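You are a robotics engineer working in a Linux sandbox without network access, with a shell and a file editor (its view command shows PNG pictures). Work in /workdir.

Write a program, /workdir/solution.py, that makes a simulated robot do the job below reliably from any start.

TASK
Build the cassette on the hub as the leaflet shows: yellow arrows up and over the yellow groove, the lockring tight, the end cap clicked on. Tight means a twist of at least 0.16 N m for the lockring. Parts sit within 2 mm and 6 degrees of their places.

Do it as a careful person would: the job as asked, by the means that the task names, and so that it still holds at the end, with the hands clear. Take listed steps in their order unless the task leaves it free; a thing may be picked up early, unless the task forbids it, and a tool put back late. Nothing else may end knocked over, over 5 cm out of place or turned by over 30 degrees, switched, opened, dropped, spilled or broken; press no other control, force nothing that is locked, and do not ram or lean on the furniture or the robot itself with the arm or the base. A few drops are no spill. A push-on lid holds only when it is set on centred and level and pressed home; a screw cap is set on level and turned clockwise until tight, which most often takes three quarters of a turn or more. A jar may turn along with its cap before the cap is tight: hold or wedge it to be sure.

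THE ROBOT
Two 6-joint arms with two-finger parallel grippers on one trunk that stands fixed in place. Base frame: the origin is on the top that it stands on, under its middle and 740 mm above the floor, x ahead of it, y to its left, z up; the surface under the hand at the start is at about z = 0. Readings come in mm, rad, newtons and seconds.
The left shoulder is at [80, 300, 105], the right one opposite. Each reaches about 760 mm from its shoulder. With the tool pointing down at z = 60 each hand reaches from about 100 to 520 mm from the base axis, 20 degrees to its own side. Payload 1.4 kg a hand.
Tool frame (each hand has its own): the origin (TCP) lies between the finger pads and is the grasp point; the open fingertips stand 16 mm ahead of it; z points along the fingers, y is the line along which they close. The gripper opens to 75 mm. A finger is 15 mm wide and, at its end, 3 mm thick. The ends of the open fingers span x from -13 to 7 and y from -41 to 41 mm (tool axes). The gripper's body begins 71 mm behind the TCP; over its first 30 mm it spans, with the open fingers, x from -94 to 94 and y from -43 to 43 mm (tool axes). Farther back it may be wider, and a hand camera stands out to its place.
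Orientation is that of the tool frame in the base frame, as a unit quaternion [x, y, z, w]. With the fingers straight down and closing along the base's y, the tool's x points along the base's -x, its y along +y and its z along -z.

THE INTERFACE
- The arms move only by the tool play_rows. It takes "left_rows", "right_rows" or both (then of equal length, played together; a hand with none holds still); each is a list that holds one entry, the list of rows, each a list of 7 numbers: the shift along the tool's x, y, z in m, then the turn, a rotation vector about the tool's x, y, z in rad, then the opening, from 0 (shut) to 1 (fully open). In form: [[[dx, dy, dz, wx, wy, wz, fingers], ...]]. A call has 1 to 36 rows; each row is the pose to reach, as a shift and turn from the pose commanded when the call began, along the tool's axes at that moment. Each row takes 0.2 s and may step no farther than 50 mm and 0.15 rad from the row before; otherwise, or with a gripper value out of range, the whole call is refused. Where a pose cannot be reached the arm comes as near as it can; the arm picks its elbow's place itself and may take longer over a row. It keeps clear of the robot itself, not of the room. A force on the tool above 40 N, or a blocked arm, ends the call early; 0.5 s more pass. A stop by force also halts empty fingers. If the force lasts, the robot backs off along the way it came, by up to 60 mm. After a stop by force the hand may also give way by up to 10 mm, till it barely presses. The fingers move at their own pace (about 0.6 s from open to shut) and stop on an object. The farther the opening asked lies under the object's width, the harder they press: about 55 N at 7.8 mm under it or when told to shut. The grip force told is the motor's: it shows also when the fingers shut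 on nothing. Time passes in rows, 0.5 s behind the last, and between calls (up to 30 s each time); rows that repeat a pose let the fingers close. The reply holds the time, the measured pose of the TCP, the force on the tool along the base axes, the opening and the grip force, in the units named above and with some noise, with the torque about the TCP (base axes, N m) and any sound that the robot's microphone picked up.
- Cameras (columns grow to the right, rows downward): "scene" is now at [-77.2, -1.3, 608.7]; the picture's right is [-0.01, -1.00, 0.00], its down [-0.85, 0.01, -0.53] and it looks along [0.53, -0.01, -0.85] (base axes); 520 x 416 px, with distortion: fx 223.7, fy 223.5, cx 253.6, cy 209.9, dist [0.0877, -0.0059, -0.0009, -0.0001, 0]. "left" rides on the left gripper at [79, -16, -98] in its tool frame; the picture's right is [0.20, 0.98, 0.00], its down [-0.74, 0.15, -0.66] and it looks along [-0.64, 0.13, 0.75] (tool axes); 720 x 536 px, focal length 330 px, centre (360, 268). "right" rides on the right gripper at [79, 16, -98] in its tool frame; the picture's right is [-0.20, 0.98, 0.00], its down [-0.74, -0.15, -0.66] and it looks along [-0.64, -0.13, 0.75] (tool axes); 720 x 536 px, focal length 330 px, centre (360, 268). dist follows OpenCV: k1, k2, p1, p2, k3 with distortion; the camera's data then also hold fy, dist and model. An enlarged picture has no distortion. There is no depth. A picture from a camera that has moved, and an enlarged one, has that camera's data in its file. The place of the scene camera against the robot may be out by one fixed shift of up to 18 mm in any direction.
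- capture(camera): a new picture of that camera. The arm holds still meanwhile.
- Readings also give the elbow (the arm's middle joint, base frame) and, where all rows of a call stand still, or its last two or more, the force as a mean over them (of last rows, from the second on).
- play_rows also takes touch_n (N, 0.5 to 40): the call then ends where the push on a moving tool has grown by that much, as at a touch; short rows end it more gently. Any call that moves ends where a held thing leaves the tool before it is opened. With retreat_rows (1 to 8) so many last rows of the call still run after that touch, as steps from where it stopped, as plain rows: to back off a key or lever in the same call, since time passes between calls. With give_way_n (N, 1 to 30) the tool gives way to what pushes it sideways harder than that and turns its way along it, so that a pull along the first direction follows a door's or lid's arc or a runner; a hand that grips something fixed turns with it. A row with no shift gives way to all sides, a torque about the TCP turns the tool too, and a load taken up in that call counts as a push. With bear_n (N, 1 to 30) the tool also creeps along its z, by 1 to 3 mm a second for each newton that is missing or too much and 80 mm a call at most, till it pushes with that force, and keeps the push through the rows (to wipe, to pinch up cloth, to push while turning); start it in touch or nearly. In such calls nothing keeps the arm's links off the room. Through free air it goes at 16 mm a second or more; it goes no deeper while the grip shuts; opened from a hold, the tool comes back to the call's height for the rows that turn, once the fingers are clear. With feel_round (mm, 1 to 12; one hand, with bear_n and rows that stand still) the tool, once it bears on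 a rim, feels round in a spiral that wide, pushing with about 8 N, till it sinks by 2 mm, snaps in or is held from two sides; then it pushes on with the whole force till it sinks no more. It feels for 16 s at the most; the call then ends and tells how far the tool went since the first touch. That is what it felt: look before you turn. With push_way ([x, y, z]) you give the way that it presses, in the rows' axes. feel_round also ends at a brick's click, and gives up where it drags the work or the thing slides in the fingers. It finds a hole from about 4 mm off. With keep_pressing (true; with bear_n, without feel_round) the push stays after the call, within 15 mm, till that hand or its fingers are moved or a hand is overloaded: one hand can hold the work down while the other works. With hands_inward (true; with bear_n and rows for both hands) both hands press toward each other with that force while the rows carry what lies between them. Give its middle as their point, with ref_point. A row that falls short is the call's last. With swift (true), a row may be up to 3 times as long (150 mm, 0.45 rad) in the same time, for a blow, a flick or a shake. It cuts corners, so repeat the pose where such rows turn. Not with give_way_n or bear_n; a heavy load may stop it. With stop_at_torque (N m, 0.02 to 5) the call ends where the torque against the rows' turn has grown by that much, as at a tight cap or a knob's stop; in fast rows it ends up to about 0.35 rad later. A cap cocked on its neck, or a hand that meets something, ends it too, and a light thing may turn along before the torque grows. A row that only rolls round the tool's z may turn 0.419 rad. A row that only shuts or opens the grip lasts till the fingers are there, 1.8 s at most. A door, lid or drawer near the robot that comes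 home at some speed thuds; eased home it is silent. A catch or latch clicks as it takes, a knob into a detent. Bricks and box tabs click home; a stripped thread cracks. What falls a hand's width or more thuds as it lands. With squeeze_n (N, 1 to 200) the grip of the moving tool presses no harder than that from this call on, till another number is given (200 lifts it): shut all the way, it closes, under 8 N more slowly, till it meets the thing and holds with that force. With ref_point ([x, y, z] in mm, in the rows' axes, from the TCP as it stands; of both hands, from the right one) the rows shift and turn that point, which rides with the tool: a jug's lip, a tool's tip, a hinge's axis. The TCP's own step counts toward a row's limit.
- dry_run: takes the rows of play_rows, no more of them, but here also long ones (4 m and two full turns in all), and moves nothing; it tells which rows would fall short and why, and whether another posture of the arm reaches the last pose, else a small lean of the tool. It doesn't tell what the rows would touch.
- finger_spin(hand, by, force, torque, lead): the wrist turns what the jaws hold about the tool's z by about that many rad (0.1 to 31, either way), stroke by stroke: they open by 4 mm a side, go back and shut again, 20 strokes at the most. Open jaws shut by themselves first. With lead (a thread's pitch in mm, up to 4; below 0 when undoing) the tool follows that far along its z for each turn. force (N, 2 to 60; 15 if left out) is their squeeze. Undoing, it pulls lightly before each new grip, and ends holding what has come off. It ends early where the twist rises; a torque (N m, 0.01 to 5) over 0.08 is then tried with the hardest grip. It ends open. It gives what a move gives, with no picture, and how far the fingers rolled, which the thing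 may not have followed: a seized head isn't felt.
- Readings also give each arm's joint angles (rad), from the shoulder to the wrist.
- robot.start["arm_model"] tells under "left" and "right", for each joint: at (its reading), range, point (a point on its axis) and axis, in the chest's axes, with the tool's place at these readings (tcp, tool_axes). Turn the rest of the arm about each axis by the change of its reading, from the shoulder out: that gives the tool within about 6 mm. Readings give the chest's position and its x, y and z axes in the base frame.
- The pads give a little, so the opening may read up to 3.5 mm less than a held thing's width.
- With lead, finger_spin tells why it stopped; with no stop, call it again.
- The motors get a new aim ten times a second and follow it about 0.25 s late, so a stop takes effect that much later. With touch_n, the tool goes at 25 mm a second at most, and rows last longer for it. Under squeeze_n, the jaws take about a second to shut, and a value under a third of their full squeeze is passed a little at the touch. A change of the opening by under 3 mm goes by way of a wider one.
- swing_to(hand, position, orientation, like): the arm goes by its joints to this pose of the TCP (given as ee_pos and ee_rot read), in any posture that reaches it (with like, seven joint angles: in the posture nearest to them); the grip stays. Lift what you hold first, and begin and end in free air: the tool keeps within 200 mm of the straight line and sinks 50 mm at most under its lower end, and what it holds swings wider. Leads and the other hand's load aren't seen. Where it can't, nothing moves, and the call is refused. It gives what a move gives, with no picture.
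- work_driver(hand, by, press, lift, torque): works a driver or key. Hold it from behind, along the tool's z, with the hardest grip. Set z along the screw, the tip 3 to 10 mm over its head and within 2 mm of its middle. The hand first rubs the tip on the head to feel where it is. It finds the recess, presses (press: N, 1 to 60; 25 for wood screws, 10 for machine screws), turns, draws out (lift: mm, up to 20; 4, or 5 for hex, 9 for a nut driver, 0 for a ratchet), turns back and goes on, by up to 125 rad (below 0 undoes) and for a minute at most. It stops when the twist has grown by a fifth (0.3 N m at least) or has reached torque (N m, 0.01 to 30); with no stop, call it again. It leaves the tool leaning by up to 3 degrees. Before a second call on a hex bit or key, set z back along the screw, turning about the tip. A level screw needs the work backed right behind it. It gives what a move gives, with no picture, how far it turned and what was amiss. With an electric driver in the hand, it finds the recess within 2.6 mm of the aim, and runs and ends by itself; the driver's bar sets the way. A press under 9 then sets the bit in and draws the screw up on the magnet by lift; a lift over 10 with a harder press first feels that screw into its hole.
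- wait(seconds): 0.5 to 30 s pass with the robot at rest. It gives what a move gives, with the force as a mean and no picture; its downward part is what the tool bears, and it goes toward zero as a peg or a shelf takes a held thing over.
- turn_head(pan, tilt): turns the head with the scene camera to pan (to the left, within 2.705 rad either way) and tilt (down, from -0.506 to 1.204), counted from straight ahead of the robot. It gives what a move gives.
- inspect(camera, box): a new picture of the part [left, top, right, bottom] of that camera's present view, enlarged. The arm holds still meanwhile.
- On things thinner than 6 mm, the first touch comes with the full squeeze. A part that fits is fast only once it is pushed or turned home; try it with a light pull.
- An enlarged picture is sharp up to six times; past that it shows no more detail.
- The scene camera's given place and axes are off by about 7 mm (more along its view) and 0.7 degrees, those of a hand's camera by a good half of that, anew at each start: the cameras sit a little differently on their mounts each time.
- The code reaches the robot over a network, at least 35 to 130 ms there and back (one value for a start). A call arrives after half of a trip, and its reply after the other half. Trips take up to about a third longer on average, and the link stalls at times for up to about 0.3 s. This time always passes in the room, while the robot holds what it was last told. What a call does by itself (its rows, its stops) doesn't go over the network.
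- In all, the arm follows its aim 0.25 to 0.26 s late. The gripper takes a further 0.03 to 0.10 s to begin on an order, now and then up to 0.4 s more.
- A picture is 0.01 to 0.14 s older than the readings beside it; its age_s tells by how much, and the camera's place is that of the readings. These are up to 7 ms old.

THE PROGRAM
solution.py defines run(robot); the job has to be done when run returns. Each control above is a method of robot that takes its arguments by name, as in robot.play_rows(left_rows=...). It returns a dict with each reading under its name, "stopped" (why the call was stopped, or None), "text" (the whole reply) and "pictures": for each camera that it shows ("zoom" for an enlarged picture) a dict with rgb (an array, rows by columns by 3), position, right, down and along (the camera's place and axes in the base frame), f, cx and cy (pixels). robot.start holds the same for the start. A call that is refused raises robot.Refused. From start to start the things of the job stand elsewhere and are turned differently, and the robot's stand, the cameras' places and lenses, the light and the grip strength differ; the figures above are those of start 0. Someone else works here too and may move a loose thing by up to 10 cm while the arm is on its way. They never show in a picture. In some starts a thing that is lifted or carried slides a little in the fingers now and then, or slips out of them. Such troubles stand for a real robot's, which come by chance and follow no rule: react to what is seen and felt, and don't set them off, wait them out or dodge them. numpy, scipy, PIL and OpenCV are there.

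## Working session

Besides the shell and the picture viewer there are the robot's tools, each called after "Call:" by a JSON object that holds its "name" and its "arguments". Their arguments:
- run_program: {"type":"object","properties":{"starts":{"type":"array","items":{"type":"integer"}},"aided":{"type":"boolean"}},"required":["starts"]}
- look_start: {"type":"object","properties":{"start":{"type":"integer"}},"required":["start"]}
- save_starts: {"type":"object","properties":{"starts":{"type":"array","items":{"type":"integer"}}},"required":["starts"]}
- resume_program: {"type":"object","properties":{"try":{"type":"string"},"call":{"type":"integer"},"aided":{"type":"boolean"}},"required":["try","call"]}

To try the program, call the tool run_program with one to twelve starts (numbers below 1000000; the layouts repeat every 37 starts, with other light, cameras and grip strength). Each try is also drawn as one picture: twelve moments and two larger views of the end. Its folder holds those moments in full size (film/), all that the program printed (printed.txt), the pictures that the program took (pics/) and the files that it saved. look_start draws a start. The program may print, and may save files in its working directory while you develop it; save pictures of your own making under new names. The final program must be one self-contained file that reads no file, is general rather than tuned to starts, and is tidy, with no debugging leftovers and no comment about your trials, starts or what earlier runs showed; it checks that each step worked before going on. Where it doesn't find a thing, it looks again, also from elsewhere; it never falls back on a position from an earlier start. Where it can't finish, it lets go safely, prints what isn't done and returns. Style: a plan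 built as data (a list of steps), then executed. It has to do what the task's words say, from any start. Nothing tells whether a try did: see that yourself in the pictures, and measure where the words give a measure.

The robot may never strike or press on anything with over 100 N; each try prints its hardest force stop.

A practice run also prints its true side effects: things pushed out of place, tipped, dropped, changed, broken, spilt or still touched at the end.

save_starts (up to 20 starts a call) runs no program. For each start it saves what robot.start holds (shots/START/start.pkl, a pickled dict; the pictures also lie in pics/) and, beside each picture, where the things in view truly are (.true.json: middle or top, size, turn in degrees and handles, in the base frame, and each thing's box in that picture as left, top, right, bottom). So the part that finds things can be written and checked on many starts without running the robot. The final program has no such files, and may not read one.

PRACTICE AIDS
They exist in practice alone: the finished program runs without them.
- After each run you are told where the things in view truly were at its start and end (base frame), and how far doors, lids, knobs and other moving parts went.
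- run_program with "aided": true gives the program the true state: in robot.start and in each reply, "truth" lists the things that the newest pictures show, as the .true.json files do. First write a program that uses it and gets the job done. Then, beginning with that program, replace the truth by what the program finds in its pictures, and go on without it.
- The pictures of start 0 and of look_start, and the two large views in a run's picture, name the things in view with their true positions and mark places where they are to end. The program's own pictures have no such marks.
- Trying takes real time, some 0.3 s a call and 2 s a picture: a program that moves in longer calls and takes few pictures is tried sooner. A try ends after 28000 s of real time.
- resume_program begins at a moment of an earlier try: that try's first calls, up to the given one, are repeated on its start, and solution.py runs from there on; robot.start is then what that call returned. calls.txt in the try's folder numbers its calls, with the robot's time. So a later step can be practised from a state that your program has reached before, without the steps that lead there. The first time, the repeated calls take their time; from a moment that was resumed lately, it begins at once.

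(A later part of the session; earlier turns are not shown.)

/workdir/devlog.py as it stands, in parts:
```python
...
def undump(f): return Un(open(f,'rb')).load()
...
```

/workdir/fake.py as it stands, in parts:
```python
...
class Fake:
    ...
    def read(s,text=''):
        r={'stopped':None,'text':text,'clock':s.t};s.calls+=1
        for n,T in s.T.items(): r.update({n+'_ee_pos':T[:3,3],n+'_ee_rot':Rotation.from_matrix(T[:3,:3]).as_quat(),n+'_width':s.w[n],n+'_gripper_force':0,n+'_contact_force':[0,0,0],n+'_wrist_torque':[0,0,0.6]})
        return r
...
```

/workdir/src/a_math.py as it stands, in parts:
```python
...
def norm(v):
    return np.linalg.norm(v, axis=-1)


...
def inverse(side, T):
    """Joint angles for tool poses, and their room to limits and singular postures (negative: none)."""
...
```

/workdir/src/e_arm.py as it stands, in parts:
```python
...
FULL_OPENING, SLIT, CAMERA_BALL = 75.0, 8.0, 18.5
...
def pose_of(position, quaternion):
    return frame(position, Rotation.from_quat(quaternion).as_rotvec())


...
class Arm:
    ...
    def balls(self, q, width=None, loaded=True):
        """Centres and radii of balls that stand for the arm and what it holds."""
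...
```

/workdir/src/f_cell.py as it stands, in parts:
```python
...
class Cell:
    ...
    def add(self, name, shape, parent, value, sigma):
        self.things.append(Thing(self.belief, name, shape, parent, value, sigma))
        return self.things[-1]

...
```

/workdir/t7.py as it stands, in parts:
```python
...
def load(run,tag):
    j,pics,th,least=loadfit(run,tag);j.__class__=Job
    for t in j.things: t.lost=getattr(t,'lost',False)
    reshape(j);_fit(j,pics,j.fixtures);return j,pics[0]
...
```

```bash
cd /workdir; cat src/l_closing.py src/m_job.py; cat devlog.py; cat sub.py load.py build.py
```

```text
# ------------------------------------------------------------------------------------- closing

STROKE_STEP, RING_SEAT, RING_PITCH = 3.5, -4.1, 1.0
SNUG_TWIST, FIRM_TWIST = 0.27, 0.45  # readings in N m, which include the friction of the wrist


class Closing(Finding):
    """Turns the lockring and pushes the end cap."""

    def arcs_from(self, arm, tools, width):
        """For tool poses on the lockring: the poses that turn it clockwise step by step, and how
        many of those can be reached in a row."""
        hub = self.hub.pose()
        poses = (hub @ rz(-STROKE_STEP * np.arange(42)) @ inv(hub))[:, None] @ tools
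        q, room = arm.solve(poses)
        free = np.cumprod(room > 0.1, 0).astype(bool)
        free[::4][free[::4]] = self.clearance(arm, q[::4][free[::4]], width, self.on_hub(), []) > 10
        return poses, np.cumprod(free, 0).sum(0)

    def take_ring(self, part):
        """Grips the lockring on the hub with the hand that can turn it farthest."""
        grips = rim_grips(part.shape, (5,), (15, 21, 27, 34, 42), "twist")
        starts, near = self.over_hub(self.height(part)) @ grips.poses, self.over_hub(self.height(part)) @ grips.backed_off(20)
        ratings = {arm: np.isfinite(self.rate(arm, near[None], grips.opening, self.on_hub(), (8,)))
                   * (self.arcs_from(arm, starts, grips.opening)[1] - 28 * grips.costs) for arm in self.arms}
        arm = max(self.arms, key=lambda arm: ratings[arm].max())
        part.value = shift(0, 0, self.height(part)) @ SEAT_TURN
        arm.hold = grips[ratings[arm].argmax()]
        self.go(arm, near[ratings[arm].argmax()], grips.opening, self.on_hub())
        self.grasp(arm, part, arm.hold)
        return arm

    def turned(self, arm, start, degrees, push=0.0):
        """Commands that turn the tool clockwise about the hub from a pose, pushing down with some newtons."""
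        hub = self.hub.pose()
        postures = arm.solve(hub @ rz(-np.asarray(degrees)) @ inv(hub) @ start)[0]
        return [arm.tool.reading_for(q) + arm.lean((0, 0, -push), hub[:3, 3], q) for q in postures]

    def stroke(self, arm, push):
        """Turns the lockring until the arm's reach or the twist ends it, and winds on from such a
        stop. Returns the degrees turned and the twist that the ring then stood."""
        start, hub = arm.pose(), self.hub.pose()
        count = int(np.clip(self.arcs_from(arm, start[None], arm.hold.opening)[1][0] - 3, 4, 36))
        aims = self.turned(arm, start, STROKE_STEP * np.arange(count + 1), push)
        arm.play(aims[:1])
        stopped = arm.play(aims[1:], stop_at_torque=0.23)["stopped"]
        here, twist = arm.pose(), 0.0
        for lead in (3, 4.5, 6, 7.5, 9, 11, 13) if stopped else ():
            if twist < FIRM_TWIST:
                arm.play(self.turned(arm, here, [lead, lead]))
                twist = max(twist, arm.torque[2])
        arm.play([arm.tool.q + 0.3 * (arm.aim - arm.tool.q)])
        return -np.degrees(offset(hub, here @ inv(start) @ hub)[5]), twist

    def leave(self, arm, part, height):
        """Lets go of a part on the hub."""
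        arm.held = None
        arm.fingers_to(arm.hold.opening)
        part.put(self.hub, shift(0, 0, height) @ SEAT_TURN, spread((0.3, 0.3, 0.7), (0.5, 0.5, 0)))
        arm.glide(shift(0, 0, 20) @ arm.pose(), 8)

    def snapped(self):
        return any(word in sound for sound in self.sounds for word in ("snap", "click"))

    def push_home(self, arm):
        """Pushes the held end cap ever harder until it snaps, and a little more."""
        rest, top = arm.tool.q, self.hub.pose()[:3, 3]
        for newtons in (3, 6, 9, 12, 15, 18, 22, 26):
            last = self.snapped()
            arm.play([rest + arm.lean((0, 0, -newtons), top)] * 2)
            if last:
                break
        arm.play(arm.ramp(arm.aim, arm.tool.q, 10))


# ----------------------------------------------------------------------------------------- job

class Job(Closing):
    """The steps of the plan. Each can be begun again from whatever a failed try has left."""

    def clear_away(self, key):
        """Moves a loose part that would end up under the cassette."""
        part = self.parts[key]
        self.find(part)
        if norm(part.pose()[:2, 3] - self.hub.pose()[:2, 3]) < 130:
            self.stand_up(part)

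    def read_arrows(self, *keys):
        """Sees how some sprockets are turned, and looks for those that are not in their holders."""
        parts = [self.parts[key] for key in keys]
        self.study([part for part in parts if part.unread and not part.lost])
        for part in parts:
            if part.unread:
                self.find(part)

    def lies_on_hub(self, part):
        """Whether a part is on the hub already; if it is lost, it is looked for first."""
        if part.lost:
            self.find(part)
        move, turn = self.error(part)
        return norm(move[:2]) < 3 and move[2] < part.shape.engaged + 1.5 and norm(turn[:2]) < 12

    def pick_up(self, part):
        if part.unread or not self.fetch(part):
            if not part.shape.colour:
                return self.scoop(part)
            self.stand_up(part)
            if not self.fetch(part):
                raise Trouble(f"no hand can take the {part.name} to the hub")

    def thread_on(self, part):
        """Takes a part and works it onto the hub. Returns the hand, which still holds it."""
        self.pick_up(part)
        regrip = False
        for attempt in range(4):
            if regrip and not part.shape.colour:
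                self.pass_on(part)
            arm = self.carrier(part)
            try:
                self.bring(arm, part)
                if attempt and part.shape.teeth:
                    self.read_arrow(self.close_up(self.watchers[0], part), part)
                regrip = arm.hold.pinch and not len(self.way_down(arm, part))
                if not regrip:
                    self.thread(arm, part)
                    return arm
            except Trouble:
                if not arm.held or attempt > 1:
                    raise
                self.withdraw()
                regrip = attempt > 0
        raise Trouble(f"the {part.name} does not go on the hub")

    def mount(self, key):
        """Sets a sprocket or a spacer on the splines and sees that it lies on the stack."""
        part = self.parts[key]
        if self.lies_on_hub(part):
            part.attach(self.table, spread(0, 0))
            self.expect_seated(part)
            self.watchers = [self.scene]
        else:
            self.let_down(self.thread_on(part), part)
        for tamped, mm in enumerate((0.8, 0.8, 1.3)):
            if tamped:
                self.press(part, 2 * BORE + 4, 7)
            if any(self.seated(part, camera, mm) for camera in self.watchers):
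                return
        raise Missing(part)

    def screw_on(self, key):
        """Screws the lockring down until it has stood a firm twist at its seat twice; a snug one counts half."""
        part, firm = self.parts[key], 0
        if self.lies_on_hub(part):
            part.attach(self.hub, spread(0, 0))
        else:
            arm = self.thread_on(part)
            self.other(arm).travel(RESTING)
            self.stroke(arm, 3)
            self.leave(arm, part, -1.5)
        for _ in range(28):
            arm = self.take_ring(part)
            height = self.height(part)
            degrees, twist = self.stroke(arm, 3 * (height > -2.3))
            self.leave(arm, part, max(height - RING_PITCH * degrees / 360, RING_SEAT))
            self.spot(arm, part)
            firm = firm * (degrees < 45) + 0.5 * (twist > SNUG_TWIST) + 0.5 * (twist > FIRM_TWIST)
            if firm >= 2:
                break
        if firm < 2 or self.height(part) > RING_SEAT + 1.8:
            raise Trouble("the lockring is not tight at its seat")

    def click_on(self, key):
        """Pushes the end cap on until it snaps."""
        part = self.parts[key]
        if self.lies_on_hub(part):
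            part.attach(self.hub, spread(0, 0))
        else:
            self.sounds.clear()
            arm = self.thread_on(part)
            self.push_home(arm)
            self.leave(arm, part, 3.5)
            self.spot(arm, part)
        if not self.snapped():
            self.press(part, 12, 28)
        if not self.snapped():
            raise Trouble("the end cap has not clicked")

    def stand_clear(self):
        for arm in self.arms:
            arm.travel(RESTING)

    def recover(self, trouble):
        """Frees the hands after a step has failed."""
        self.withdraw()
        for arm in self.arms:
            if arm.held:
                self.put_aside(arm)
        if isinstance(trouble, Missing):
            trouble.part.lost = True

    def perform(self, step, *arguments):
        """Tries a step until it works, and frees the hands after each failure. Returns whether it worked."""
        for _ in range(5):
            try:
                step(self, *arguments)
                return True
            except Exception as trouble:
                self.report(step, trouble)
                try:
                    self.recover(trouble)
                except Exception as further:
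                    self.report(Job.recover, further)
        return False

    @staticmethod
    def report(step, trouble):
        print(f"{step.__name__}: {trouble}")


LEAFLET_ORDER = "25 s1 23 s2 21 s3 19 s4 17 s5 15 s6 14 s7 13 12 11".split()
PLAN = [
    (Job.open_view,),
    (Job.find_fixtures,),
    (Job.calibrate,),
    (Job.clear_away, "lockring"),
    (Job.clear_away, "end cap"),
    (Job.read_arrows, "14", "13", "12", "11"),
    (Job.read_arrows, "25", "23", "21", "19", "17", "15"),
    *((Job.mount, key) for key in LEAFLET_ORDER),
    (Job.screw_on, "lockring"),
    (Job.click_on, "end cap"),
    (Job.stand_clear,),
]


def run(robot):
    job = Job(robot)
    for done, step in enumerate(PLAN):
        if not job.perform(*step):
            print("Not done:", "; ".join(" ".join([step.__name__, *arguments]) for step, *arguments in PLAN[done:]))
            job.perform(Job.stand_clear)
            return
    print("The cassette is built.")
import pickle,os,time,sys
from PIL import Image
np.set_printoptions(precision=2,suppress=True,linewidth=190)
class Spy:
    def __init__(s,r,n=0): s.r=r;s.start=r.start;s.n=n;s.Refused=r.Refused;s.log=[];s.pics=[]
    def __getattr__(s,k):
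        def f(**a):
            s.n+=1;t=time.time();rep=getattr(s.r,k)(**a)
            s.log.append((s.n,k,a,{x:v for x,v in rep.items() if x!='pictures'},time.time()-t))
            for p in rep.get('pictures',{}).values(): s.lastpic=(s.n,p)
            if rep.get('stopped'): note('STOPPED',k,rep['stopped'])
            if k!='inspect':
                for l in rep['text'].split('\n'):
                    if (':' not in l[:24] and 'allow a turn' not in l) or 'sound' in l or 'heard' in l: note('  text:',l[:300])
            return rep
        return f
SPY=None;LOGF=None;QUIET=True
def note(*a):
    global LOGF
    if LOGF is None: LOGF=open('dev.txt','w')
    print(SPY.n if SPY else '',*a,file=LOGF,flush=True)
class Pk(pickle.Pickler):
    def persistent_id(s,o):
        if isinstance(o,Spy): return 'ROBOT'
        if isinstance(o,type) and globals().get(o.__name__) is o and o.__module__==Spy.__module__: return o.__name__
        if isinstance(o,Picture): return 'PIC'
class Un(pickle.Unpickler):
    def persistent_load(s,k): return SPY if k=='ROBOT' else None if k=='PIC' else globals()[k]
def dump(o,f):
    with open(f,'wb') as h: Pk(h).dump(o)
def undump(f): return Un(open(f,'rb')).load()
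def overlay(pic,things,hidden):
    im=pic.rgb.copy()
    for t in things:
        s=Sight(pic,t,hidden)
        for u,v in pic.pixels(apply(s.view(),s.points)): cv2.circle(im,(int((u-.5)*16),int((v-.5)*16)),18,(0,255,0),-1,cv2.LINE_AA,4)
    return im
_fit=Cell.fit;_picture=Cell.picture
def picture(self,*a,**k):
    p=_picture(self,*a,**k);p.n=SPY.n;p.data={x:v for x,v in SPY.lastpic[1].items() if x!='rgb'};os.makedirs('raw',exist_ok=True);cv2.imwrite(f'raw/{p.n:04d}.png',p.rgb[...,::-1],[cv2.IMWRITE_PNG_COMPRESSION,1]);return p
def fit(self,pictures,things,least=None):
    t=time.time();os.makedirs('fit',exist_ok=True);tag=f'fit/{pictures[-1].n:04d}'
    while os.path.exists(tag+'.pkl'): tag+='b'
    dump((self,[(p.n,p.data,p.camera) for p in pictures],things,least),tag+'.pkl')
    cam=pictures[0].camera;before=[inv(cam.pose())@x.pose() for x in things]
    ok=_fit(self,pictures,things,least)
    note('fit',[p.camera.name+'x%.1f'%(p.focal/p.camera.focal) for p in pictures],'OK' if ok else 'REJECTED',' '.join('%s q%.2f d%.1f/%.1f'%(x.name[:9],self.quality[x],norm(offset(b,inv(cam.pose())@x.pose())[:3]),np.degrees(norm(offset(b,inv(cam.pose())@x.pose())[3:]))) for x,b in zip(things,before) if self.quality[x]),'t%.1f'%(time.time()-t))
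    Image.fromarray(np.hstack([cv2.resize(overlay(p,things,self.hidden),(720,536)) for p in pictures])).save(tag+'.jpg',quality=88)
    return ok
Cell.fit=fit;Cell.picture=picture
def spy(robot,n=0):
    global SPY
    SPY=Spy(robot,n);return SPY
def finish(): pickle.dump(SPY.log,open('calls.pkl','wb'))
def status(j):
    for a in j.arms: note(a.name,'off',np.degrees(a.tool.value[:6]),'sag',np.degrees(a.tool.value[6:12]),'rest',np.degrees(a.tool.value[12:]),'sd',np.degrees(np.sqrt(np.diag(j.belief.cover)[a.tool.rows][:6])))
    for t in j.fixtures+[j.leaflet]: note(t.name,t.pose()[:3,3],np.degrees(offset(np.eye(4),t.pose())[3:]))
def resumed(robot):
    f=open('/workdir/resume.txt').read().split()[0];spy(robot,int(f.split('ck')[-1].split('.')[0]));j=undump('/workdir/runs/'+f)
    if 'Job' in globals(): j.__class__=Job
    if 'reshape' in globals(): reshape(j)
    return j
def loadpic(run,n,d,cam):
    d=dict(d);d['rgb']=np.array(Image.open(f'/workdir/runs/{run}/raw/{n:04d}.png').convert('RGB'));p=Picture(d,cam);p.n=n;p.data=d;return p
def loadfit(run,tag):
    j,ps,th,least=undump(f'/workdir/runs/{run}/fit/{tag}.pkl');return j,[loadpic(run,*p) for p in ps],th,least
def deg(o): return np.r_[o[:3],np.degrees(o[3:])]
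def reshape(j):
    for t in j.things: t.shape.screen=getattr(t.shape,'screen',None)
    j.leaflet.shape=leaflet_shape();j.things[0].shape=post_shape()
    old=[t for t in j.things if t.name.startswith('next work')]
    for t in old: t.shape=Shape()
    old[0].shape=neighbours_shape();old[0].parent=j.stand
    if 'lockring' not in j.parts:
        for key, shape in (("lockring", lockring_shape()), ("end cap", cap_shape())):
            j.parts[key] = j.add(key, shape, j.table, np.eye(4), spread(0, 0));j.parts[key].lost = True
    if not hasattr(j,'sounds'):
        j.sounds=[];j.add('feet of the posts',post_feet_shape(),j.tray,np.eye(4),spread(0,0))
        for t in j.things: t.unread=False;t.lost=getattr(t,'lost',False)
        for a in j.arms: a.hold=None
    j.hub.shape=freehub_shape();j.tray.shape=tray_shape();j.stand.shape=stand_shape();j.rack.shape=rack_shape()
    for k,t in j.parts.items():
        if k[0]=='s': t.shape=spacer_shape()
        elif k=='lockring': t.shape=lockring_shape()
        elif k=='end cap': t.shape=cap_shape()
        elif k[0] in '12': t.shape=sprocket_shape(int(k),SPACER if int(k)<13 else 0)
_play=Arm.play;LAG=[]
def play(self,aims,opening=None,**o):
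    a0,q0=self.aim,self.tool.q;r=_play(self,aims,opening,**o);LAG.append((SPY.n,self.side,a0,q0,np.array(aims),self.tool.q,self.force,self.torque,o))
    note('   play',self.name[0],len(aims),'lag',np.degrees(np.array(aims)[-1]-self.tool.q),'F',self.force,'w',self.width,'g',self.grip,o or '',np.r_[self.cell.error(self.held)] if self.held and hasattr(self.cell,'error') and norm(self.cell.error(self.held)[0])<45 else '');return r
Arm.play=play
def finish(): pickle.dump(SPY.log,open('calls.pkl','wb'));pickle.dump(LAG,open('lag.pkl','wb'))
def ck(j): dump(j,f'ck{SPY.n}.pkl');note('CHECKPOINT')
_watch=Stacking.watch
def watch(self,part,*a,**k):
    b=np.r_[self.error(part)];g=part.value;_watch(self,part,*a,**k)
    note('WATCH',part.name,b,'->',np.r_[self.error(part)],'dG',deg(offset(g,part.value)))
Stacking.watch=watch
def traced(cls,name,ckpt=False):
    f=getattr(cls,name)
    def g(self,*a,**k):
        if ckpt: ck(self)
        note('>>',name,*[getattr(x,'name',x if isinstance(x,str) else '') for x in a],'t',next((c[3]['clock'] for c in SPY.log[::-1] if 'clock' in c[3]),0) if SPY else 0);r=f(self,*a,**k)
        if isinstance(r,(bool,np.bool_)): note('<<',name,r)
        return r
    g.__name__=name;setattr(cls,name,g)
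for c,n in((Handling,'take'),(Handling,'hand_over'),(Stacking,'bring'),(Stacking,'thread'),(Stacking,'let_down'),(Stacking,'seated'),(Finding,'find'),(Finding,'examine'),(Finding,'identify'),(Handling,'stand_up'),(Handling,'set_down'),(Handling,'pass_on'),(Handling,'scoop'),(Handling,'put_aside'),(Handling,'read_in_hand'),(Handling,'read_arrow'),(Handling,'withdraw'),(Stacking,'press'),(Closing,'take_ring'),(Closing,'push_home'),(Job,'lies_on_hub')): traced(c,n)
import traceback
def clock(): return next((c[3]['clock'] for c in SPY.log[::-1] if 'clock' in c[3]),0)
def report(step,e):
    where=[f.name for f in traceback.extract_tb(e.__traceback__) if f.name!='g'][2:]
    print(SPY.n,step.__name__,e,'/'.join(where));note('TROUBLE',step.__name__,e,where)
    if not isinstance(e,Trouble): print(''.join(traceback.format_exception(e)[-3:]))
Job.report=staticmethod(report)
_perform=Job.perform
def perform(self,step,*a):
    self.at=(step.__name__,*a);ck(self);note('=====',*self.at,'t',clock());ok=_perform(self,step,*a)
    if step.__name__=='calibrate': status(self)
    return ok
Job.perform=perform
_stroke=Closing.stroke
def stroke(self,arm,push):
    r=_stroke(self,arm,push);note('STROKE',arm.name,push,r,'h',self.height(self.parts['lockring']),[c[3][arm.name+'_wrist_torque'][2] for c in SPY.log[-7:] if 'clock' in c[3]]);return r
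Closing.stroke=stroke
_identify=Finding.identify
def identify(self,arm,part,seed):
    _identify(self,arm,part,seed);note('IDENT',part.name,'seed',seed[:3,3],'lost' if part.lost else (part.pose()[:3,3],part.pose()[:3,2],'yaw',round(np.degrees(np.arctan2(part.pose()[1,0],part.pose()[0,0]))),'unread',part.unread))
Finding.identify=identify
_withdraw=Handling.withdraw
def withdraw(self):
    e=sys.exc_info()[1];where=[f.name for f in traceback.extract_tb(e.__traceback__) if f.name!='g'] if e else ''
    note('WITHDRAW after',e,where)
    if where and where[0]!='perform': print(SPY.n,' (',e,'/'.join(where),')')
    _withdraw(self)
Handling.withdraw=withdraw
_run=run
def run(robot):
    t=time.time()
    try: _run(spy(robot))
    finally: finish();print('real',round(time.time()-t),'clock',clock())
def go_on(j):
    names=[(s.__name__,*a) for s,*a in PLAN]
    for step in PLAN[names.index(j.at):]:
        if not j.perform(*step): print('GAVE UP',j.at);break
def sub(f,*pairs):
    s=open(f).read()
    for a,b in zip(pairs[::2],pairs[1::2]):
        assert s.count(a)==1,(f,a,s.count(a));s=s.replace(a,b)
    open(f,'w').write(s)
def swap(f,a,b,new):
    s=open(f).read();i=s.index(a);k=s.index(b,i) if b else len(s);open(f,'w').write(s[:i]+new+s[k:])
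import glob
for _f in sorted(glob.glob('/workdir/src/*.py'))+['/workdir/devlog.py']: exec(compile(open(_f).read(),_f,'exec'))
import sys,glob
s=''.join(open(f).read() for f in sorted(glob.glob('/workdir/src/*.py')))
for f in sys.argv[1:]: s+='\n\n'+open(f).read()
open('/workdir/solution.py','w').write(s)
```

```bash
cd /workdir; cat t12.py; echo ------; cat t10.py; echo ------; cat t13.py; echo -----; cat f1.py; echo ----; cat fake.py; ls runs; df -h . | tail -1
```

```text
exec(open('t6.py').read().split("if __name__")[0])
for run,tag in cases(sys.argv[1:]):
    j,pics,th,least=loadfit(run,tag);j.__class__=Job;part=th[0];picture=pics[0]
    if part.name!='end cap': continue
    for t in j.things: t.lost=getattr(t,'lost',False)
    reshape(j);seed=shift(*apply(part.pose(),(0,0,8))-(0,0,8));kept=j.belief.keep();o=''
    G=j.guesses(picture,part,seed)
    for pose,sigma,b in G[:2]+([G[6],G[15]] if run[-2:] in('10','30','47','67','84') else []):
        part.put(j.table,inv(j.table.pose())@pose,sigma*(1 if sigma[3]>0.1 else np.repeat([1,0.4],3)))
        if j.fit([picture],[part],{part:0.33}):
            eye, heights = apply(inv(part.pose()), picture.camera.pose()[:3, 3]), np.r_[2.3:4:0.1, 12:13.7:0.1]
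            side = polar(part.shape.radius, np.degrees(np.arctan2(eye[1], eye[0])) + np.arange(-45, 46, 3))
            lines = np.array([[level(side, z + beside) for z in heights] for beside in (-0.9, 0, 0.9)])
            below, on, above = picture.sample(picture.tone.sum(2), picture.project(apply(part.pose(), lines))).mean(-1)
            d=np.abs(below + above - 2 * on)
            t=picture.sample(picture.tone.sum(2),picture.project(apply(part.pose(),np.array([level(circle(r,36)[0],16*(eye[2]>8)) for r in (5.5,6.8,8.5)]))))
            o+=' | q%.2f cos%.2f foot %.1f top %.1f n%.1f w%.1f'%(j.quality[part],unit(eye)[2],d[heights<8].max(),d[heights>8].max(),*np.median(np.abs(np.diff(t,axis=0)),1))
        j.belief.restore(kept)
    if o: print(run[:3],run[9:],tag,o,flush=True)
------
# identify() offline on all cap views of some runs
exec(open('t6.py').read().split("if __name__")[0])
Finding.identify=_identify
for run,tag in cases(sys.argv[1:]):
    j,pics,th,least=loadfit(run,tag);j.__class__=Job;part=th[0];p=pics[0]
    if part.name!='end cap': continue
    for t in j.things: t.lost=getattr(t,'lost',False)
    reshape(j);j.picture=lambda *a:p;part.lost=True;qs=[]
    arm=next(a for a in j.arms if a.camera is p.camera)
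    def rec(pic,pt,r=j.recognise): ok=r(pic,pt);qs.append(j.quality[pt]);return ok
    j.recognise=rec
    def mg(pic,pt,m=j.mind_groove):
        z=pt.pose()[:3,2];c=abs(unit(apply(inv(pt.pose()),pic.camera.pose()[:3,3]))[2]);m(pic,pt);print('cos %.2f'%c,'FLIP' if z@pt.pose()[:3,2]<0 else '',end=' ')
    j.mind_groove=mg
    j.identify(arm,part,shift(*part.pose()[:3,3]))
    print(run,tag,'up%.2f dn%.2f best%.2f'%(qs[0],qs[1],max(qs)),'lost' if part.lost else (part.pose()[:3,3].round(1),part.pose()[:3,2]),flush=True)
------
# least reading-space gaps that the robot accepted, by pair class
exec(open('load.py').read())
best={}
for run in sorted(glob.glob('runs/02[279]_start*')):
    try: L=pickle.load(open(run+'/calls.pkl','rb'))
    except Exception: continue
    j=undump(sorted(glob.glob('runs/029_start41/ck*'))[0]);
    for a in j.arms: a.held=None
    R=[(n,r) for n,k,a,r,t in L if 'clock' in r and 'would meet' not in r['text']]
    Q={a.name:inverse(a.side,np.array([pose_of(r[a.name+'_ee_pos'],r[a.name+'_ee_rot']) for n,r in R]))[0] for a in j.arms}
    for i,(n,r) in enumerate(R):
        B={a.name:a.balls(Q[a.name][i],r[a.name+'_width']) for a in j.arms}
        c,ra,la=B['right'];cls=np.array(['link%d'%l if l<6 else 'cam' if x==CAMERA_BALL else 'body' if x>=19 else 'finger' for l,x in zip(la,ra)]);cls[(ra==8)]='strut'
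        for p,s,own in (('right','left',0),('left','right',0),('right','right',1),('left','left',1)):
            G=distances(B[p][0],B[s][0])-ra[:,None]-ra
            if G[la>3][:,la<2].min()>30 if own else G.min()>30: continue
            for u in ('cam','body','finger','link4'):
                for v in (('link0','link1') if own else ('link0','link1','link2','link3','link4','cam','body','finger')):
                    g=G[cls==u][:,cls==v].min();best.setdefault((own,u,v),[]).append((round(g,1),run[5:],n))
for k in sorted(best):
    s=sorted(best[k])
    if s[0][0]<25: print(k,[x[0] for x in s[:6]],s[0][1:])
-----
exec(open('fake.py').read())
ck=lambda j:None
_route=Cell.route
def route(self,arm,goal,width,ignore=()):
    t=time.time()
    try: r=_route(self,arm,goal,width,ignore)
    except Trouble:
        e=np.array([arm.tool.true(),goal]);print('  NOROUTE',arm.name,[f.name for f in traceback.extract_stack()[1:-1] if f.name!='g'],e.round(2).tolist(),forward(arm.side,e)[:,:3,3].round().tolist(),self.clearance(arm,e,width,ignore),self.clearance(arm,e,width,ignore,[]),'other',self.other(arm).tool.q,round(time.time()-t,1));raise
    if time.time()-t>2: print('  slow route',arm.name,round(time.time()-t,1))
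    return r
Cell.route=route
_leave=Closing.leave
Closing.leave=lambda s,arm,part,h:_leave(s,arm,part,RING_SEAT if part.shape.threaded and SPY.r.strokes>2 else h)
if __name__=='__main__':
  for dx,dy in [SHIFTS[int(a)] for a in sys.argv[1:]] or SHIFTS:
    j,f=fakejob(Job,dx,dy);t=time.time()
    for k,(post,yaw) in ON_TRAY.items(): j.parts[k].value=shift(*post,24)@rz(yaw);j.parts[k].unread=True
    for k,p in(('lockring',(220,-100)),('end cap',(200,-180))): j.parts[k].put(j.table,shift(*p,0) if dy==0 else shift(p[0]+dx*.2,p[1]*.5-60,0),spread(1,0));j.parts[k].lost=False
    j.at=('read_arrows','14','13','12','11');go_on(j)
    print(dx,dy,j.at,'sim',round(f.t),'calls',f.calls,'pics',f.npic,'real',round(time.time()-t),flush=True)
----
# kinematic stand-in for the robot: catches crashes and planning failures offline
exec(open('load.py').read())
class Fake:
    class Refused(Exception): pass
    def __init__(s,j):
        s.j=j;s.start=None;s.T={a.name:forward(a.side,a.tool.q) for a in j.arms};s.w={a.name:a.width for a in j.arms};s.least={'left':0,'right':0};s.t=0;s.calls=0;s.npic=0
    def read(s,text=''):
        r={'stopped':None,'text':text,'clock':s.t};s.calls+=1
        for n,T in s.T.items(): r.update({n+'_ee_pos':T[:3,3],n+'_ee_rot':Rotation.from_matrix(T[:3,:3]).as_quat(),n+'_width':s.w[n],n+'_gripper_force':0,n+'_contact_force':[0,0,0],n+'_wrist_torque':[0,0,0.6]})
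        return r
    def play_rows(s,**a):
        n0='left' if 'left_rows' in a else 'right';T0=s.T[n0]
        for n in s.T:
            if n+'_rows' in a:
                rows=np.array(a[n+'_rows'][0]);assert 1<=len(rows)<=36
                P=[np.eye(4)]+[frame(r[:3]*1000,r[3:6]) for r in rows]
                for p,q in zip(P,P[1:]):
                    o=offset(p,q)
                    if norm(o[:3])>50 or norm(o[3:])>0.15: raise Exception('row too long %s'%o)
                s.T[n]=s.T[n]@P[-1];o=rows[-1,6]*75
                if o>s.least[n]: s.least[n]=0 if o>0 else s.least[n]
                s.w[n]=max(o,s.least[n]);s.t+=0.2*len(rows)+0.6
        r=s.read('heard: snap')
        if 'stop_at_torque' in a:
            s.strokes=getattr(s,'strokes',0)+1
            if s.strokes>3: r['stopped']='torque';r['text']='now the measured';s.T[n0]=T0;r.update({k:v for k,v in s.read().items() if k not in('stopped','text')})
        return r
    def swing_to(s,hand,position,orientation,like): s.T[hand]=pose_of(position,orientation);return s.read()
    def wait(s,seconds): return s.read()
def fakejob(Job,dx,dy,ck='runs/014_start0/ck37.pkl'):
    global SPY
    j=undump(ck);j.__class__=Job;reshape(j)
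    for t in j.fixtures+[j.leaflet]:
        if t.parent.parent is j.table: t.parent.value=shift(dx,dy,0)@t.parent.value
    f=Fake(j);j.robot=spy(f);j.quality={t:0.6 for t in j.things}
    class P: pass
    def pic(camera,point=None,radius=None):
        if point is not None: camera.box(point,radius)
        f.npic+=1;f.t+=0.3;p=P();p.camera=camera;return p
    j.picture=pic;j.fit=lambda *a,**k:True;j.tinted=lambda *a:True;j.read_arrow=lambda p,part:setattr(part,'unread',False) or True
    for a in j.arms:
        def lean(forces,point,q=None,a=a):
            F=np.asarray(forces,float);return inverse(a.side,shifts(*(F*(0.3,0.3,1.5)).T)@forward(a.side,a.aim))[0]-a.aim
        a.lean=lean
    g=j.grasp
    def grasp(arm,part,grip):
        fi=arm.fingers_to
        def ft(o,**k):
            f.least[arm.name]=grip.width-1;return fi(o,**k)
        arm.fingers_to=ft
        try: return g(arm,part,grip)
        finally: del arm.fingers_to
    j.grasp=grasp
    return j,f
LOGF=open('/tmp/fake.txt','w')
SHIFTS=((0,0),(0,-250),(0,-300),(0,-350),(-50,-350),(-100,-350),(-150,-350))
002_start1
005_start0
006_start0
007_start0
008_start0
009_start0
010_start0
011_start0
012_start0
013_start0
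014_start0
014_start12
015_start0
016_start0
017_start0
018_start0
019_start10
019_start12
019_start13
019_start14
019_start16
019_start20
019_start21
019_start28
019_start30
019_start31
019_start7
019_start9
020_start0
020_start1
020_start12
020_start15
021_start0
021_start1
021_start12
021_start15
022_start0
022_start1
022_start12
022_start15
022_start22
022_start6
023_start1
024_start1
025_start1
026_start1
027_start44
027_start47
027_start51
027_start53
027_start59
027_start67
028_start67
029_start41
029_start43
029_start49
029_start57
029_start58
029_start84
/dev/vda        252G   16G   67G  19% /
```

```bash
cd /workdir; grep -h "would meet\|robot itself\|own body\|own " runs/02*/dev.txt | cut -c1-330 | sort | uniq -c | sort -rn | head -30; cat runs/029_start41/printed.txt | cut -c1-400 | head -20
```

```text
      1 95 >> let_down left 25-tooth sprocket t 174.6
      1 94 >> let_down left 25-tooth sprocket  t 148.8
      1 929 >> set_down end cap  t 1450.9
      1 92 >> set_down end cap  t 160.0
      1 91 >> let_down left 25-tooth sprocket  t 163.9
      1 84 >> let_down left 25-tooth sprocket  t 126.3
      1 82 >> set_down right end cap   t 145.5
      1 79 >> let_down left 25-tooth sprocket  t 125.5
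      1 78 >> set_down end cap  t 146.8
      1 725 >> let_down right 11-tooth sprocket t 1109.8
      1 710 >> let_down right 11-tooth sprocket t 1113.5
      1 693 >> let_down right 12-tooth sprocket t 1069.2
      1 691 >> let_down right 11-tooth sprocket t 1057.8
      1 688 >> let_down right 11-tooth sprocket t 1123.7
      1 673 >> let_down right 12-tooth sprocket t 1065.2
      1 666 >> let_down right 12-tooth sprocket t 1029.5
      1 660 >> let_down right 12-tooth sprocket t 1081.7
      1 66 >> set_down end cap  t 129.4
      1 659 >> let_down right 13-tooth sprocket t 1027.7
      1 65 >> set_down lockring  t 130.4
      1 647 >> let_down right 13-tooth sprocket t 1032.9
      1 628 >> let_down right 13-tooth sprocket t 1042.0
      1 626 >> let_down right 13-tooth sprocket t 981.4
      1 624 >> let_down right spacer 7 t 982.7
      1 615 >> let_down right 11-tooth sprocket t 1016.8
      1 614 >> let_down right spacer 7 t 988.9
      1 605 >> let_down right 11-tooth sprocket t 954.7
      1 602 >> let_down right 13-tooth sprocket  t 931.2
      1 597 >> let_down right spacer 7 t 940.0
      1 591 >> let_down right spacer 7 t 987.5
53 clear_away the right arm was stopped on its way stand_up/take/approach/go/travel
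198 mount the spacer 1 is not where it was thread_on/pick_up/fetch/take/grasp
239 mount the spacer 1 is not where it was thread_on/pick_up/fetch/take/grasp
241 mount it found no way there; nothing moved lies_on_hub/find/examine/go/travel/follow/play/play/resume/call/f/call/_answer
           ~~~~~~~~~~~~^^
Refused: it found no way there; nothing moved

242 mount it found no way there; nothing moved lies_on_hub/find/examine/go/travel/follow/play/play/resume/call/f/call/_answer
           ~~~~~~~~~~~~^^
Refused: it found no way there; nothing moved

243 mount it found no way there; nothing moved lies_on_hub/find/examine/go/travel/follow/play/play/resume/call/f/call/_answer
```

```bash
cd /workdir; cat t6.py | head -30; grep -n "yellow" src/*.py
```

```text
exec(open('load.py').read())
import re
LOGF=open('/tmp/t6.txt','w');Cell.fit=_fit
def cases(runs):
  for run in runs:
    L=open(f'runs/{run}/dev.txt').read().split('\n')
    for i,l in enumerate(L):
        if '>> identify' in l:
            m=next((x for x in L[i+1:i+4] if ' fit ' in x),None)
            if m: yield run,'%04d'%int(m.split()[0])
if __name__=='__main__':
  ims=[]
  for run,tag in cases(sys.argv[2:]):
    j,pics,th,least=loadfit(run,tag);j.__class__=Job;part=th[0];p=pics[0]
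    if part.name!='end cap': continue
    for t in j.things: t.lost=getattr(t,'lost',False)
    reshape(j)
    seed=shift(*part.pose()[:3,3]);kept=j.belief.keep();qs=[]
    for pose,sigma,b in j.guesses(p,part,seed):
        part.put(j.table,inv(j.table.pose())@pose,sigma);ok=j.recognise(p,part);qs.append((j.quality[part]+b if ok else 0,part.pose(),overlay(p,[part],j.hidden) if ok else p.rgb));j.belief.restore(kept)
    o=np.argsort([-q[0] for q in qs]);best=qs[o[0]]
    other=next((qs[k] for k in o if qs[k][1][:3,2]@best[1][:3,2]<0.7),None)
    s='%s %s %s up%.2f dn%.2f best%.2f'%(run[9:],tag,part.name[:4],qs[0][0],qs[1][0],best[0]);print(len(ims),s,best[1][:3,3].round(),best[1][:3,2],'next %.2f'%other[0],other[1][:3,2],flush=True)
    im=cv2.resize(np.ascontiguousarray(best[2][68:468,160:560]),(260,260),interpolation=cv2.INTER_AREA);cv2.putText(im,str(len(ims)),(3,18),0,.6,(255,255,255),2);ims.append(im)
  ims+=[ims[0]*0]*(-len(ims)%6);Image.fromarray(np.vstack([np.hstack(ims[k:k+6]) for k in range(0,len(ims),6)])).save(sys.argv[1])
src/c_shapes.py:241:    """The x axis runs through the yellow arrow."""
src/c_shapes.py:253:    return shape.spot("yellow", grid([19.8, 20.5] if teeth < 14 else [21, 22.5], [-0.6, 0, 0.6]), top + 0.05)
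src/c_shapes.py:270:    shape = ring_shape(9.5, 16, entry=12, engaged=9.5, colour="yellow")
src/c_shapes.py:274:    return shape.spot("yellow", circle(7.8, 20)[0], 16).spot("yellow", circle(8.5, 12)[0], 1)
src/d_vision.py:51:                "yellow": lambda: np.maximum(ramp(g - b, 0.7, 1.0) * ramp(r - g, 0.75, 0.55),
```

```bash
cd /workdir; grep -h "text:\|STOPPED" runs/02[2-9]*/dev.txt | sed -E 's/^[0-9]+ +//; s/[0-9]+/N/g' | cut -c1-260 | sort | uniq -c | sort -rn | head -30
```

```text
     76 text: taken
     57 text: stopped in row N (right hand): the torque grew by the amount asked; the commanded pose is now the measured one
     57 STOPPED play_rows stopped in row N (right hand): the torque grew by the amount asked; the commanded pose is now the measured one
     30 text: right hand out of reach, approached as far as the arm can: row N (row N: the arm would meet the other arm; short by N.N mm and N.N rad)
     10 text: heard: snap
      9 text: right hand out of reach, approached as far as the arm can: row N (row N: the arm would meet the robot's body; short by N.N mm and N.N rad)
      6 text: stopped in row N (right hand): the held thing left the tool; the commanded pose is now the measured one
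      6 text: heard: thud
      6 STOPPED play_rows stopped in row N (right hand): the held thing left the tool; the commanded pose is now the measured one
      3 text: stopped in row N (left hand): the torque grew by the amount asked; the commanded pose is now the measured one
      3 STOPPED play_rows stopped in row N (left hand): the torque grew by the amount asked; the commanded pose is now the measured one
      1 text: left hand out of reach, approached as far as the arm can: row N (row N: the arm can't take that pose from this posture; short by N.N mm and N.N rad)
      1 text: heard: thud, thud
```

```bash
cd /workdir; grep -n "" runs/029_start41/dev.txt | sed -n '/>> take.*spacer 1/,$p' | cut -c1-220 | head -70
```

```text
302:161 >> take right spacer 1  t 278.6
303:162    play r 24 lag [-0.01  0.33  0.55 -0.07  0.03 -1.52] F [ 1.2 -0.3  1. ] w 56.0 g 0.0  
304:163 fit ['rightx1.0'] OK hub q0.49 d0.5/0.2 tray q0.50 d1.1/0.2 rack q0.53 d0.6/0.2 t0.8
305:164 fit ['rightx3.9'] OK spacer 1 q0.53 d0.1/0.2 tray q0.51 d0.1/0.0 t0.5
306:165   text: right hand out of reach, approached as far as the arm can: row 1 (row 1: the arm would meet the other arm; short by 5.0 mm and 0.0 rad)
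307:165    play r 4 lag [ 1.32  1.62  3.61 -4.15  0.24 -1.38] F [0.3 0.6 0.2] w 56.0 g 0.0  
308:166 fit ['rightx4.1'] OK spacer 1 q0.52 d0.2/0.0 tray q0.53 d0.1/0.0 t0.3
309:168   text: right hand out of reach, approached as far as the arm can: row 1 (row 1: the arm would meet the other arm; short by 12.0 mm and 0.017 rad)
310:168    play r 1 lag [ 0.82  0.79  2.   -2.62  0.15  0.15] F [0.  0.8 0.5] w 56.0 g 0.1  
311:170   text: right hand out of reach, approached as far as the arm can: row 1 (row 1: the arm would meet the other arm; short by 12.0 mm and 0.017 rad)
312:170    play r 1 lag [ 0.8   0.85  1.96 -2.49  0.11  0.06] F [1.  0.2 0.3] w 56.0 g 0.0  
313:172   text: right hand out of reach, approached as far as the arm can: row 1 (row 1: the arm would meet the other arm; short by 4.0 mm and 0.0 rad)
314:172    play r 7 lag [ 2.08  1.88  4.45 -6.34  0.23  1.04] F [0.  0.6 0.3] w 56.0 g 0.1  
315:174   text: right hand out of reach, approached as far as the arm can: row 1 (row 1: the arm would meet the other arm; short by 20.0 mm and 0.017 rad)
316:174    play r 1 lag [ 1.35  1.22  2.89 -4.12  0.15  0.68] F [ 0.1 -0.2  0. ] w 56.0 g 0.0  
317:176   text: right hand out of reach, approached as far as the arm can: row 1 (row 1: the arm would meet the other arm; short by 20.0 mm and 0.017 rad)
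318:176    play r 1 lag [ 1.35  1.22  2.89 -4.12  0.15  0.68] F [ 0.3 -0.4  0.2] w 56.0 g 0.1  
319:178   text: right hand out of reach, approached as far as the arm can: row 1 (row 1: the arm would meet the other arm; short by 20.0 mm and 0.017 rad)
320:178    play r 1 lag [ 1.35  1.22  2.89 -4.12  0.15  0.68] F [-1.   0.8  0.4] w 56.0 g 0.1  
321:180    play r 2 lag [ 0.01 -0.06  0.06 -0.08  0.06 -0.08] F [0.7 0.3 0. ] w 0.0 g 41.9 {'squeeze_n': 25} 
322:181    play r 2 lag [ 0.03 -0.06  0.06 -0.1   0.06 -0.05] F [ 0.6 -0.5 -0.5] w 55.5 g 0.1  
323:182   text: right hand out of reach, approached as far as the arm can: row 1 (row 1: the arm would meet the other arm; short by 21.0 mm and 0.017 rad)
324:182    play r 1 lag [ 1.4   1.11  2.99 -4.28  0.25  0.6 ] F [0.2 0.5 0. ] w 55.5 g 0.0  
325:184   text: right hand out of reach, approached as far as the arm can: row 1 (row 1: the arm would meet the other arm; short by 20.0 mm and 0.017 rad)
326:184    play r 1 lag [ 1.37  1.18  2.93 -4.18  0.19  0.64] F [0.  0.3 0. ] w 55.5 g 0.0  
327:186   text: right hand out of reach, approached as far as the arm can: row 1 (row 1: the arm would meet the other arm; short by 19.0 mm and 0.017 rad)
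328:186    play r 1 lag [ 1.37  1.18  2.93 -4.18  0.19  0.64] F [ 0.1 -0.4 -0.4] w 55.5 g 0.1  
329:188    play r 2 lag [-0.04  0.03 -0.01 -0.03 -0.01  0.07] F [ 0.2 -0.3  0.3] w 0.0 g 0.0 {'squeeze_n': 25} 
330:189    play r 2 lag [-0.    0.04 -0.02 -0.02  0.   -0.  ] F [-0.3 -0.5 -0.2] w 56.0 g 0.1  
331:190   text: right hand out of reach, approached as far as the arm can: row 1 (row 1: the arm would meet the other arm; short by 19.0 mm and 0.017 rad)
332:190    play r 1 lag [ 1.37  1.24  2.9  -4.21  0.19  0.64] F [-0.9 -0.8  0.4] w 56.0 g 0.1  
333:192   text: right hand out of reach, approached as far as the arm can: row 1 (row 1: the arm would meet the other arm; short by 20.0 mm and 0.017 rad)
334:192    play r 1 lag [ 1.37  1.2   2.92 -4.19  0.19  0.64] F [0.7 0.  1.1] w 56.0 g 0.1  
335:194   text: right hand out of reach, approached as far as the arm can: row 1 (row 1: the arm would meet the other arm; short by 20.0 mm and 0.017 rad)
336:194    play r 1 lag [ 1.37  1.2   2.92 -4.19  0.19  0.64] F [-1.1 -0.5 -0.7] w 56.0 g 0.1  
337:196    play r 2 lag [-0.03 -0.01  0.01 -0.02 -0.01  0.08] F [ 0.3 -0.8  1.5] w 0.0 g 0.1 {'squeeze_n': 25} 
338:197    play r 2 lag [-0.01 -0.01  0.01 -0.03 -0.01  0.11] F [ 0.2 -0.4  0.5] w 56.0 g 0.0  
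339:198   text: right hand out of reach, approached as far as the arm can: row 1 (row 1: the arm would meet the other arm; short by 4.0 mm and 0.017 rad)
340:198    play r 1 lag [-0.17  0.46  0.45  0.08  0.19 -1.3 ] F [ 0.2  0.  -0.6] w 56.0 g 0.0  
341:198 TROUBLE mount the spacer 1 is not where it was ['thread_on', 'pick_up', 'fetch', 'take', 'grasp']
342:198 WITHDRAW after the spacer 1 is not where it was ['perform', 'mount', 'thread_on', 'pick_up', 'fetch', 'take', 'grasp']
343:198 >> withdraw t 324.1
344:198 >> lies_on_hub spacer 1 t 324.1
345:198 >> find spacer 1 t 324.1
346:198 >> examine spacer 1  t 324.1
347:200    play r 7 lag [ 0.14 -0.26  0.02 -0.06  0.2   0.11] F [-5.1  2.  -3.5] w 7.8 g 0.1  
348:201 fit ['rightx1.0'] OK hub q0.42 d1.1/0.3 tray q0.50 d1.3/0.3 rack q0.53 d1.6/0.3 t0.4
349:201 >> identify right spacer 1  t 327.8
350:202 fit ['rightx3.9'] OK spacer 1 q0.51 d5.8/2.3 t1.1
351:202 fit ['rightx3.9'] OK spacer 1 q0.48 d1.1/0.6 t1.3
352:202 fit ['rightx3.9'] REJECTED spacer 1 q0.29 d0.0/0.0 t0.5
353:202 IDENT spacer 1 seed [ 346.96 -434.99   21.99] (array([ 344.77, -436.55,   26.69]), array([0.01, 0.01, 1.  ]), 'yaw', -11, 'unread', False)
354:202 << lies_on_hub False
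355:202 >> take right spacer 1  t 327.8
356:203    play r 7 lag [-0.12 -0.05  0.23 -0.24 -0.29 -0.32] F [-2.   4.2 -1.9] w 55.5 g 0.1  
357:204 fit ['rightx1.0'] OK hub q0.47 d0.9/0.3 tray q0.49 d1.5/0.3 rack q0.49 d1.1/0.3 t0.7
358:205 fit ['rightx4.0'] OK spacer 1 q0.53 d0.6/0.6 t0.1
359:206   text: right hand out of reach, approached as far as the arm can: row 3 (row 3: the arm would meet the other arm; short by 9.0 mm and 0.0 rad)
360:206    play r 3 lag [ 0.49  1.12  1.29 -2.14 -0.71  0.52] F [ 0.  -0.7  0.7] w 55.5 g 0.1  
361:207 fit ['rightx3.8'] OK spacer 1 q0.49 d1.0/0.1 t0.6
362:209   text: right hand out of reach, approached as far as the arm can: row 1 (row 1: the arm would meet the other arm; short by 5.0 mm and 0.0 rad)
363:209    play r 1 lag [ 0.42  0.66  0.77 -1.24 -0.37  0.54] F [ 0.7 -0.3  0.6] w 55.5 g 0.1  
364:211   text: right hand out of reach, approached as far as the arm can: row 1 (row 1: the arm would meet the other arm; short by 5.0 mm and 0.0 rad)
365:211    play r 1 lag [ 0.43  0.66  0.72 -1.04 -0.31  0.62] F [ 0.4  0.3 -0.3] w 55.5 g 0.1  
366:213   text: right hand out of reach, approached as far as the arm can: row 1 (row 1: the arm would meet the other arm; short by 3.0 mm and 0.0 rad)
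367:213    play r 5 lag [ 1.49  1.64  2.54 -4.15 -0.43  1.83] F [ 0.1 -0.7 -0.4] w 55.5 g 0.1  
368:215   text: right hand out of reach, approached as far as the arm can: row 1 (row 1: the arm would meet the other arm; short by 13.0 mm and 0.017 rad)
369:215    play r 1 lag [ 0.99  1.05  1.67 -2.71 -0.28  1.21] F [ 0.1 -0.3  0.5] w 55.5 g 0.1  
370:217   text: right hand out of reach, approached as far as the arm can: row 1 (row 1: the arm would meet the other arm; short by 13.0 mm and 0.017 rad)
371:217    play r 1 lag [ 0.97  1.07  1.64 -2.7  -0.28  1.18] F [-0.9 -0.4  0.2] w 55.5 g 0.1  
```

```bash
cd /workdir; cat > t14.py <<'E'
# where the hand was when the robot refused because of its own body, and the nearest accepted places
exec(open('load.py').read())
j=undump(sorted(glob.glob('runs/029_start41/ck*'))[0])
for a in j.arms: a.held=None
acc=[]
for run in sorted(glob.glob('runs/02*_start*')):
    try: L=pickle.load(open(run+'/calls.pkl','rb'))
    except Exception: continue
    for n,k,a,r,t in L:
        if 'clock' not in r: continue
        for arm in j.arms:
            if k=='play_rows' and arm.name+'_rows' not in a: continue
            q=inverse(arm.side,pose_of(r[arm.name+'_ee_pos'],r[arm.name+'_ee_rot']))[0]
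            c,ra,la=arm.balls(q,r[arm.name+'_width']);c=c*[1,arm.side,1]
            h=la>3;d=norm(c[h][:,:2]-(60,-300))-ra[h];k0=d.argmin()
            if "robot's body" in r['text']: print('REF',run[5:],n,arm.name,q.round(2),'tcp',np.round(r[arm.name+'_ee_pos']),'cam',c[ra==CAMERA_BALL][0].round(),'nearest',c[h][k0].round(),ra[h][k0],round(d[k0]))
            elif d[k0]<75 : acc.append((round(d[k0]),run[5:],n,arm.name,c[h][k0].round().tolist(),ra[h][k0]))
acc.sort();seen=set()
for x in acc:
    key=(x[1],tuple(np.round(np.array(x[4])/20)))
    if key not in seen and x[4][2]<200: seen.add(key);print(x)
    if len(seen)>25: break
E
python t14.py
```

```text
REF 022_start12 299 right [ 1.   -0.63  2.41  0.98  1.32 -0.5 ] tcp [ 136. -145.   90.] cam [ 118. -259.  145.] nearest [ 118. -259.  145.] 18.5 53
REF 022_start12 301 right [ 1.   -0.63  2.41  0.97  1.32 -0.5 ] tcp [ 136. -144.   90.] cam [ 119. -257.  144.] nearest [ 119. -257.  144.] 18.5 54
REF 022_start12 303 right [ 1.   -0.63  2.41  0.96  1.33 -0.49] tcp [ 136. -142.   88.] cam [ 119. -256.  142.] nearest [ 119. -256.  142.] 18.5 55
REF 022_start12 305 right [ 1.   -0.62  2.42  0.95  1.32 -0.49] tcp [ 137. -140.   87.] cam [ 119. -254.  140.] nearest [ 119. -254.  140.] 18.5 56
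REF 022_start12 448 right [ 0.74 -0.64  2.28  1.43  1.51 -0.69] tcp [ 141. -250.  115.] cam [ 114. -334.  206.] nearest [ 114. -334.  206.] 18.5 45
REF 029_start41 49 right [-0.37 -0.43  2.43  0.79  1.33 -0.12] tcp [ 258. -339.   61.] cam [ 150. -316.  124.] nearest [ 150. -316.  124.] 18.5 73
REF 029_start41 51 right [-0.35 -0.43  2.43  0.77  1.34 -0.12] tcp [ 260. -338.   60.] cam [ 151. -316.  122.] nearest [ 151. -316.  122.] 18.5 74
REF 029_start41 53 right [-0.34 -0.44  2.45  0.75  1.35 -0.14] tcp [ 262. -338.   59.] cam [ 152. -317.  119.] nearest [ 152. -317.  119.] 18.5 75
REF 029_start49 468 right [ 0.75 -0.64  2.28  1.43  1.51 -0.68] tcp [ 140. -250.  116.] cam [ 112. -334.  207.] nearest [ 112. -334.  207.] 18.5 44
(19, '029_start49', 629, 'right', [98.0, -298.0, 194.0], np.float64(18.5))
(21, '029_start49', 563, 'right', [88.0, -329.0, 199.0], np.float64(18.5))
(29, '022_start12', 131, 'right', [108.0, -300.0, 178.0], np.float64(18.5))
(29, '022_start12', 520, 'right', [108.0, -299.0, 196.0], np.float64(18.5))
(30, '021_start12', 123, 'right', [109.0, -298.0, 179.0], np.float64(18.5))
(30, '029_start49', 135, 'right', [109.0, -299.0, 179.0], np.float64(18.5))
(31, '021_start12', 122, 'right', [110.0, -298.0, 178.0], np.float64(18.5))
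(31, '022_start12', 367, 'right', [110.0, -299.0, 190.0], np.float64(18.5))
(32, '029_start49', 464, 'right', [110.0, -297.0, 195.0], np.float64(18.5))
(46, '022_start12', 455, 'right', [119.0, -327.0, 170.0], np.float64(18.5))
(46, '022_start12', 458, 'right', [118.0, -328.0, 196.0], np.float64(18.5))
(46, '029_start49', 473, 'right', [119.0, -328.0, 177.0], np.float64(18.5))
(46, '029_start49', 475, 'right', [119.0, -327.0, 169.0], np.float64(18.5))
(46, '029_start49', 477, 'right', [118.0, -328.0, 197.0], np.float64(18.5))
(47, '022_start12', 453, 'right', [119.0, -328.0, 178.0], np.float64(18.5))
(49, '022_start12', 294, 'right', [119.0, -268.0, 166.0], np.float64(18.5))
(50, '022_start12', 291, 'right', [45.0, -233.0, 186.0], np.float64(18.5))
(52, '022_start12', 297, 'right', [118.0, -260.0, 145.0], np.float64(18.5))
(53, '029_start49', 307, 'right', [118.0, -257.0, 181.0], np.float64(18.5))
(56, '029_start49', 313, 'right', [118.0, -253.0, 167.0], np.float64(18.5))
(60, '027_start59', 667, 'right', [139.0, -300.0, 178.0], np.float64(18.5))
(60, '029_start49', 314, 'right', [120.0, -249.0, 162.0], np.float64(18.5))
(62, '029_start49', 316, 'right', [118.0, -244.0, 146.0], np.float64(18.5))
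(62, '029_start49', 317, 'right', [119.0, -245.0, 174.0], np.float64(18.5))
(64, '027_start59', 660, 'right', [142.0, -302.0, 193.0], np.float64(18.5))
(64, '029_start49', 304, 'right', [45.0, -218.0, 194.0], np.float64(18.5))
```

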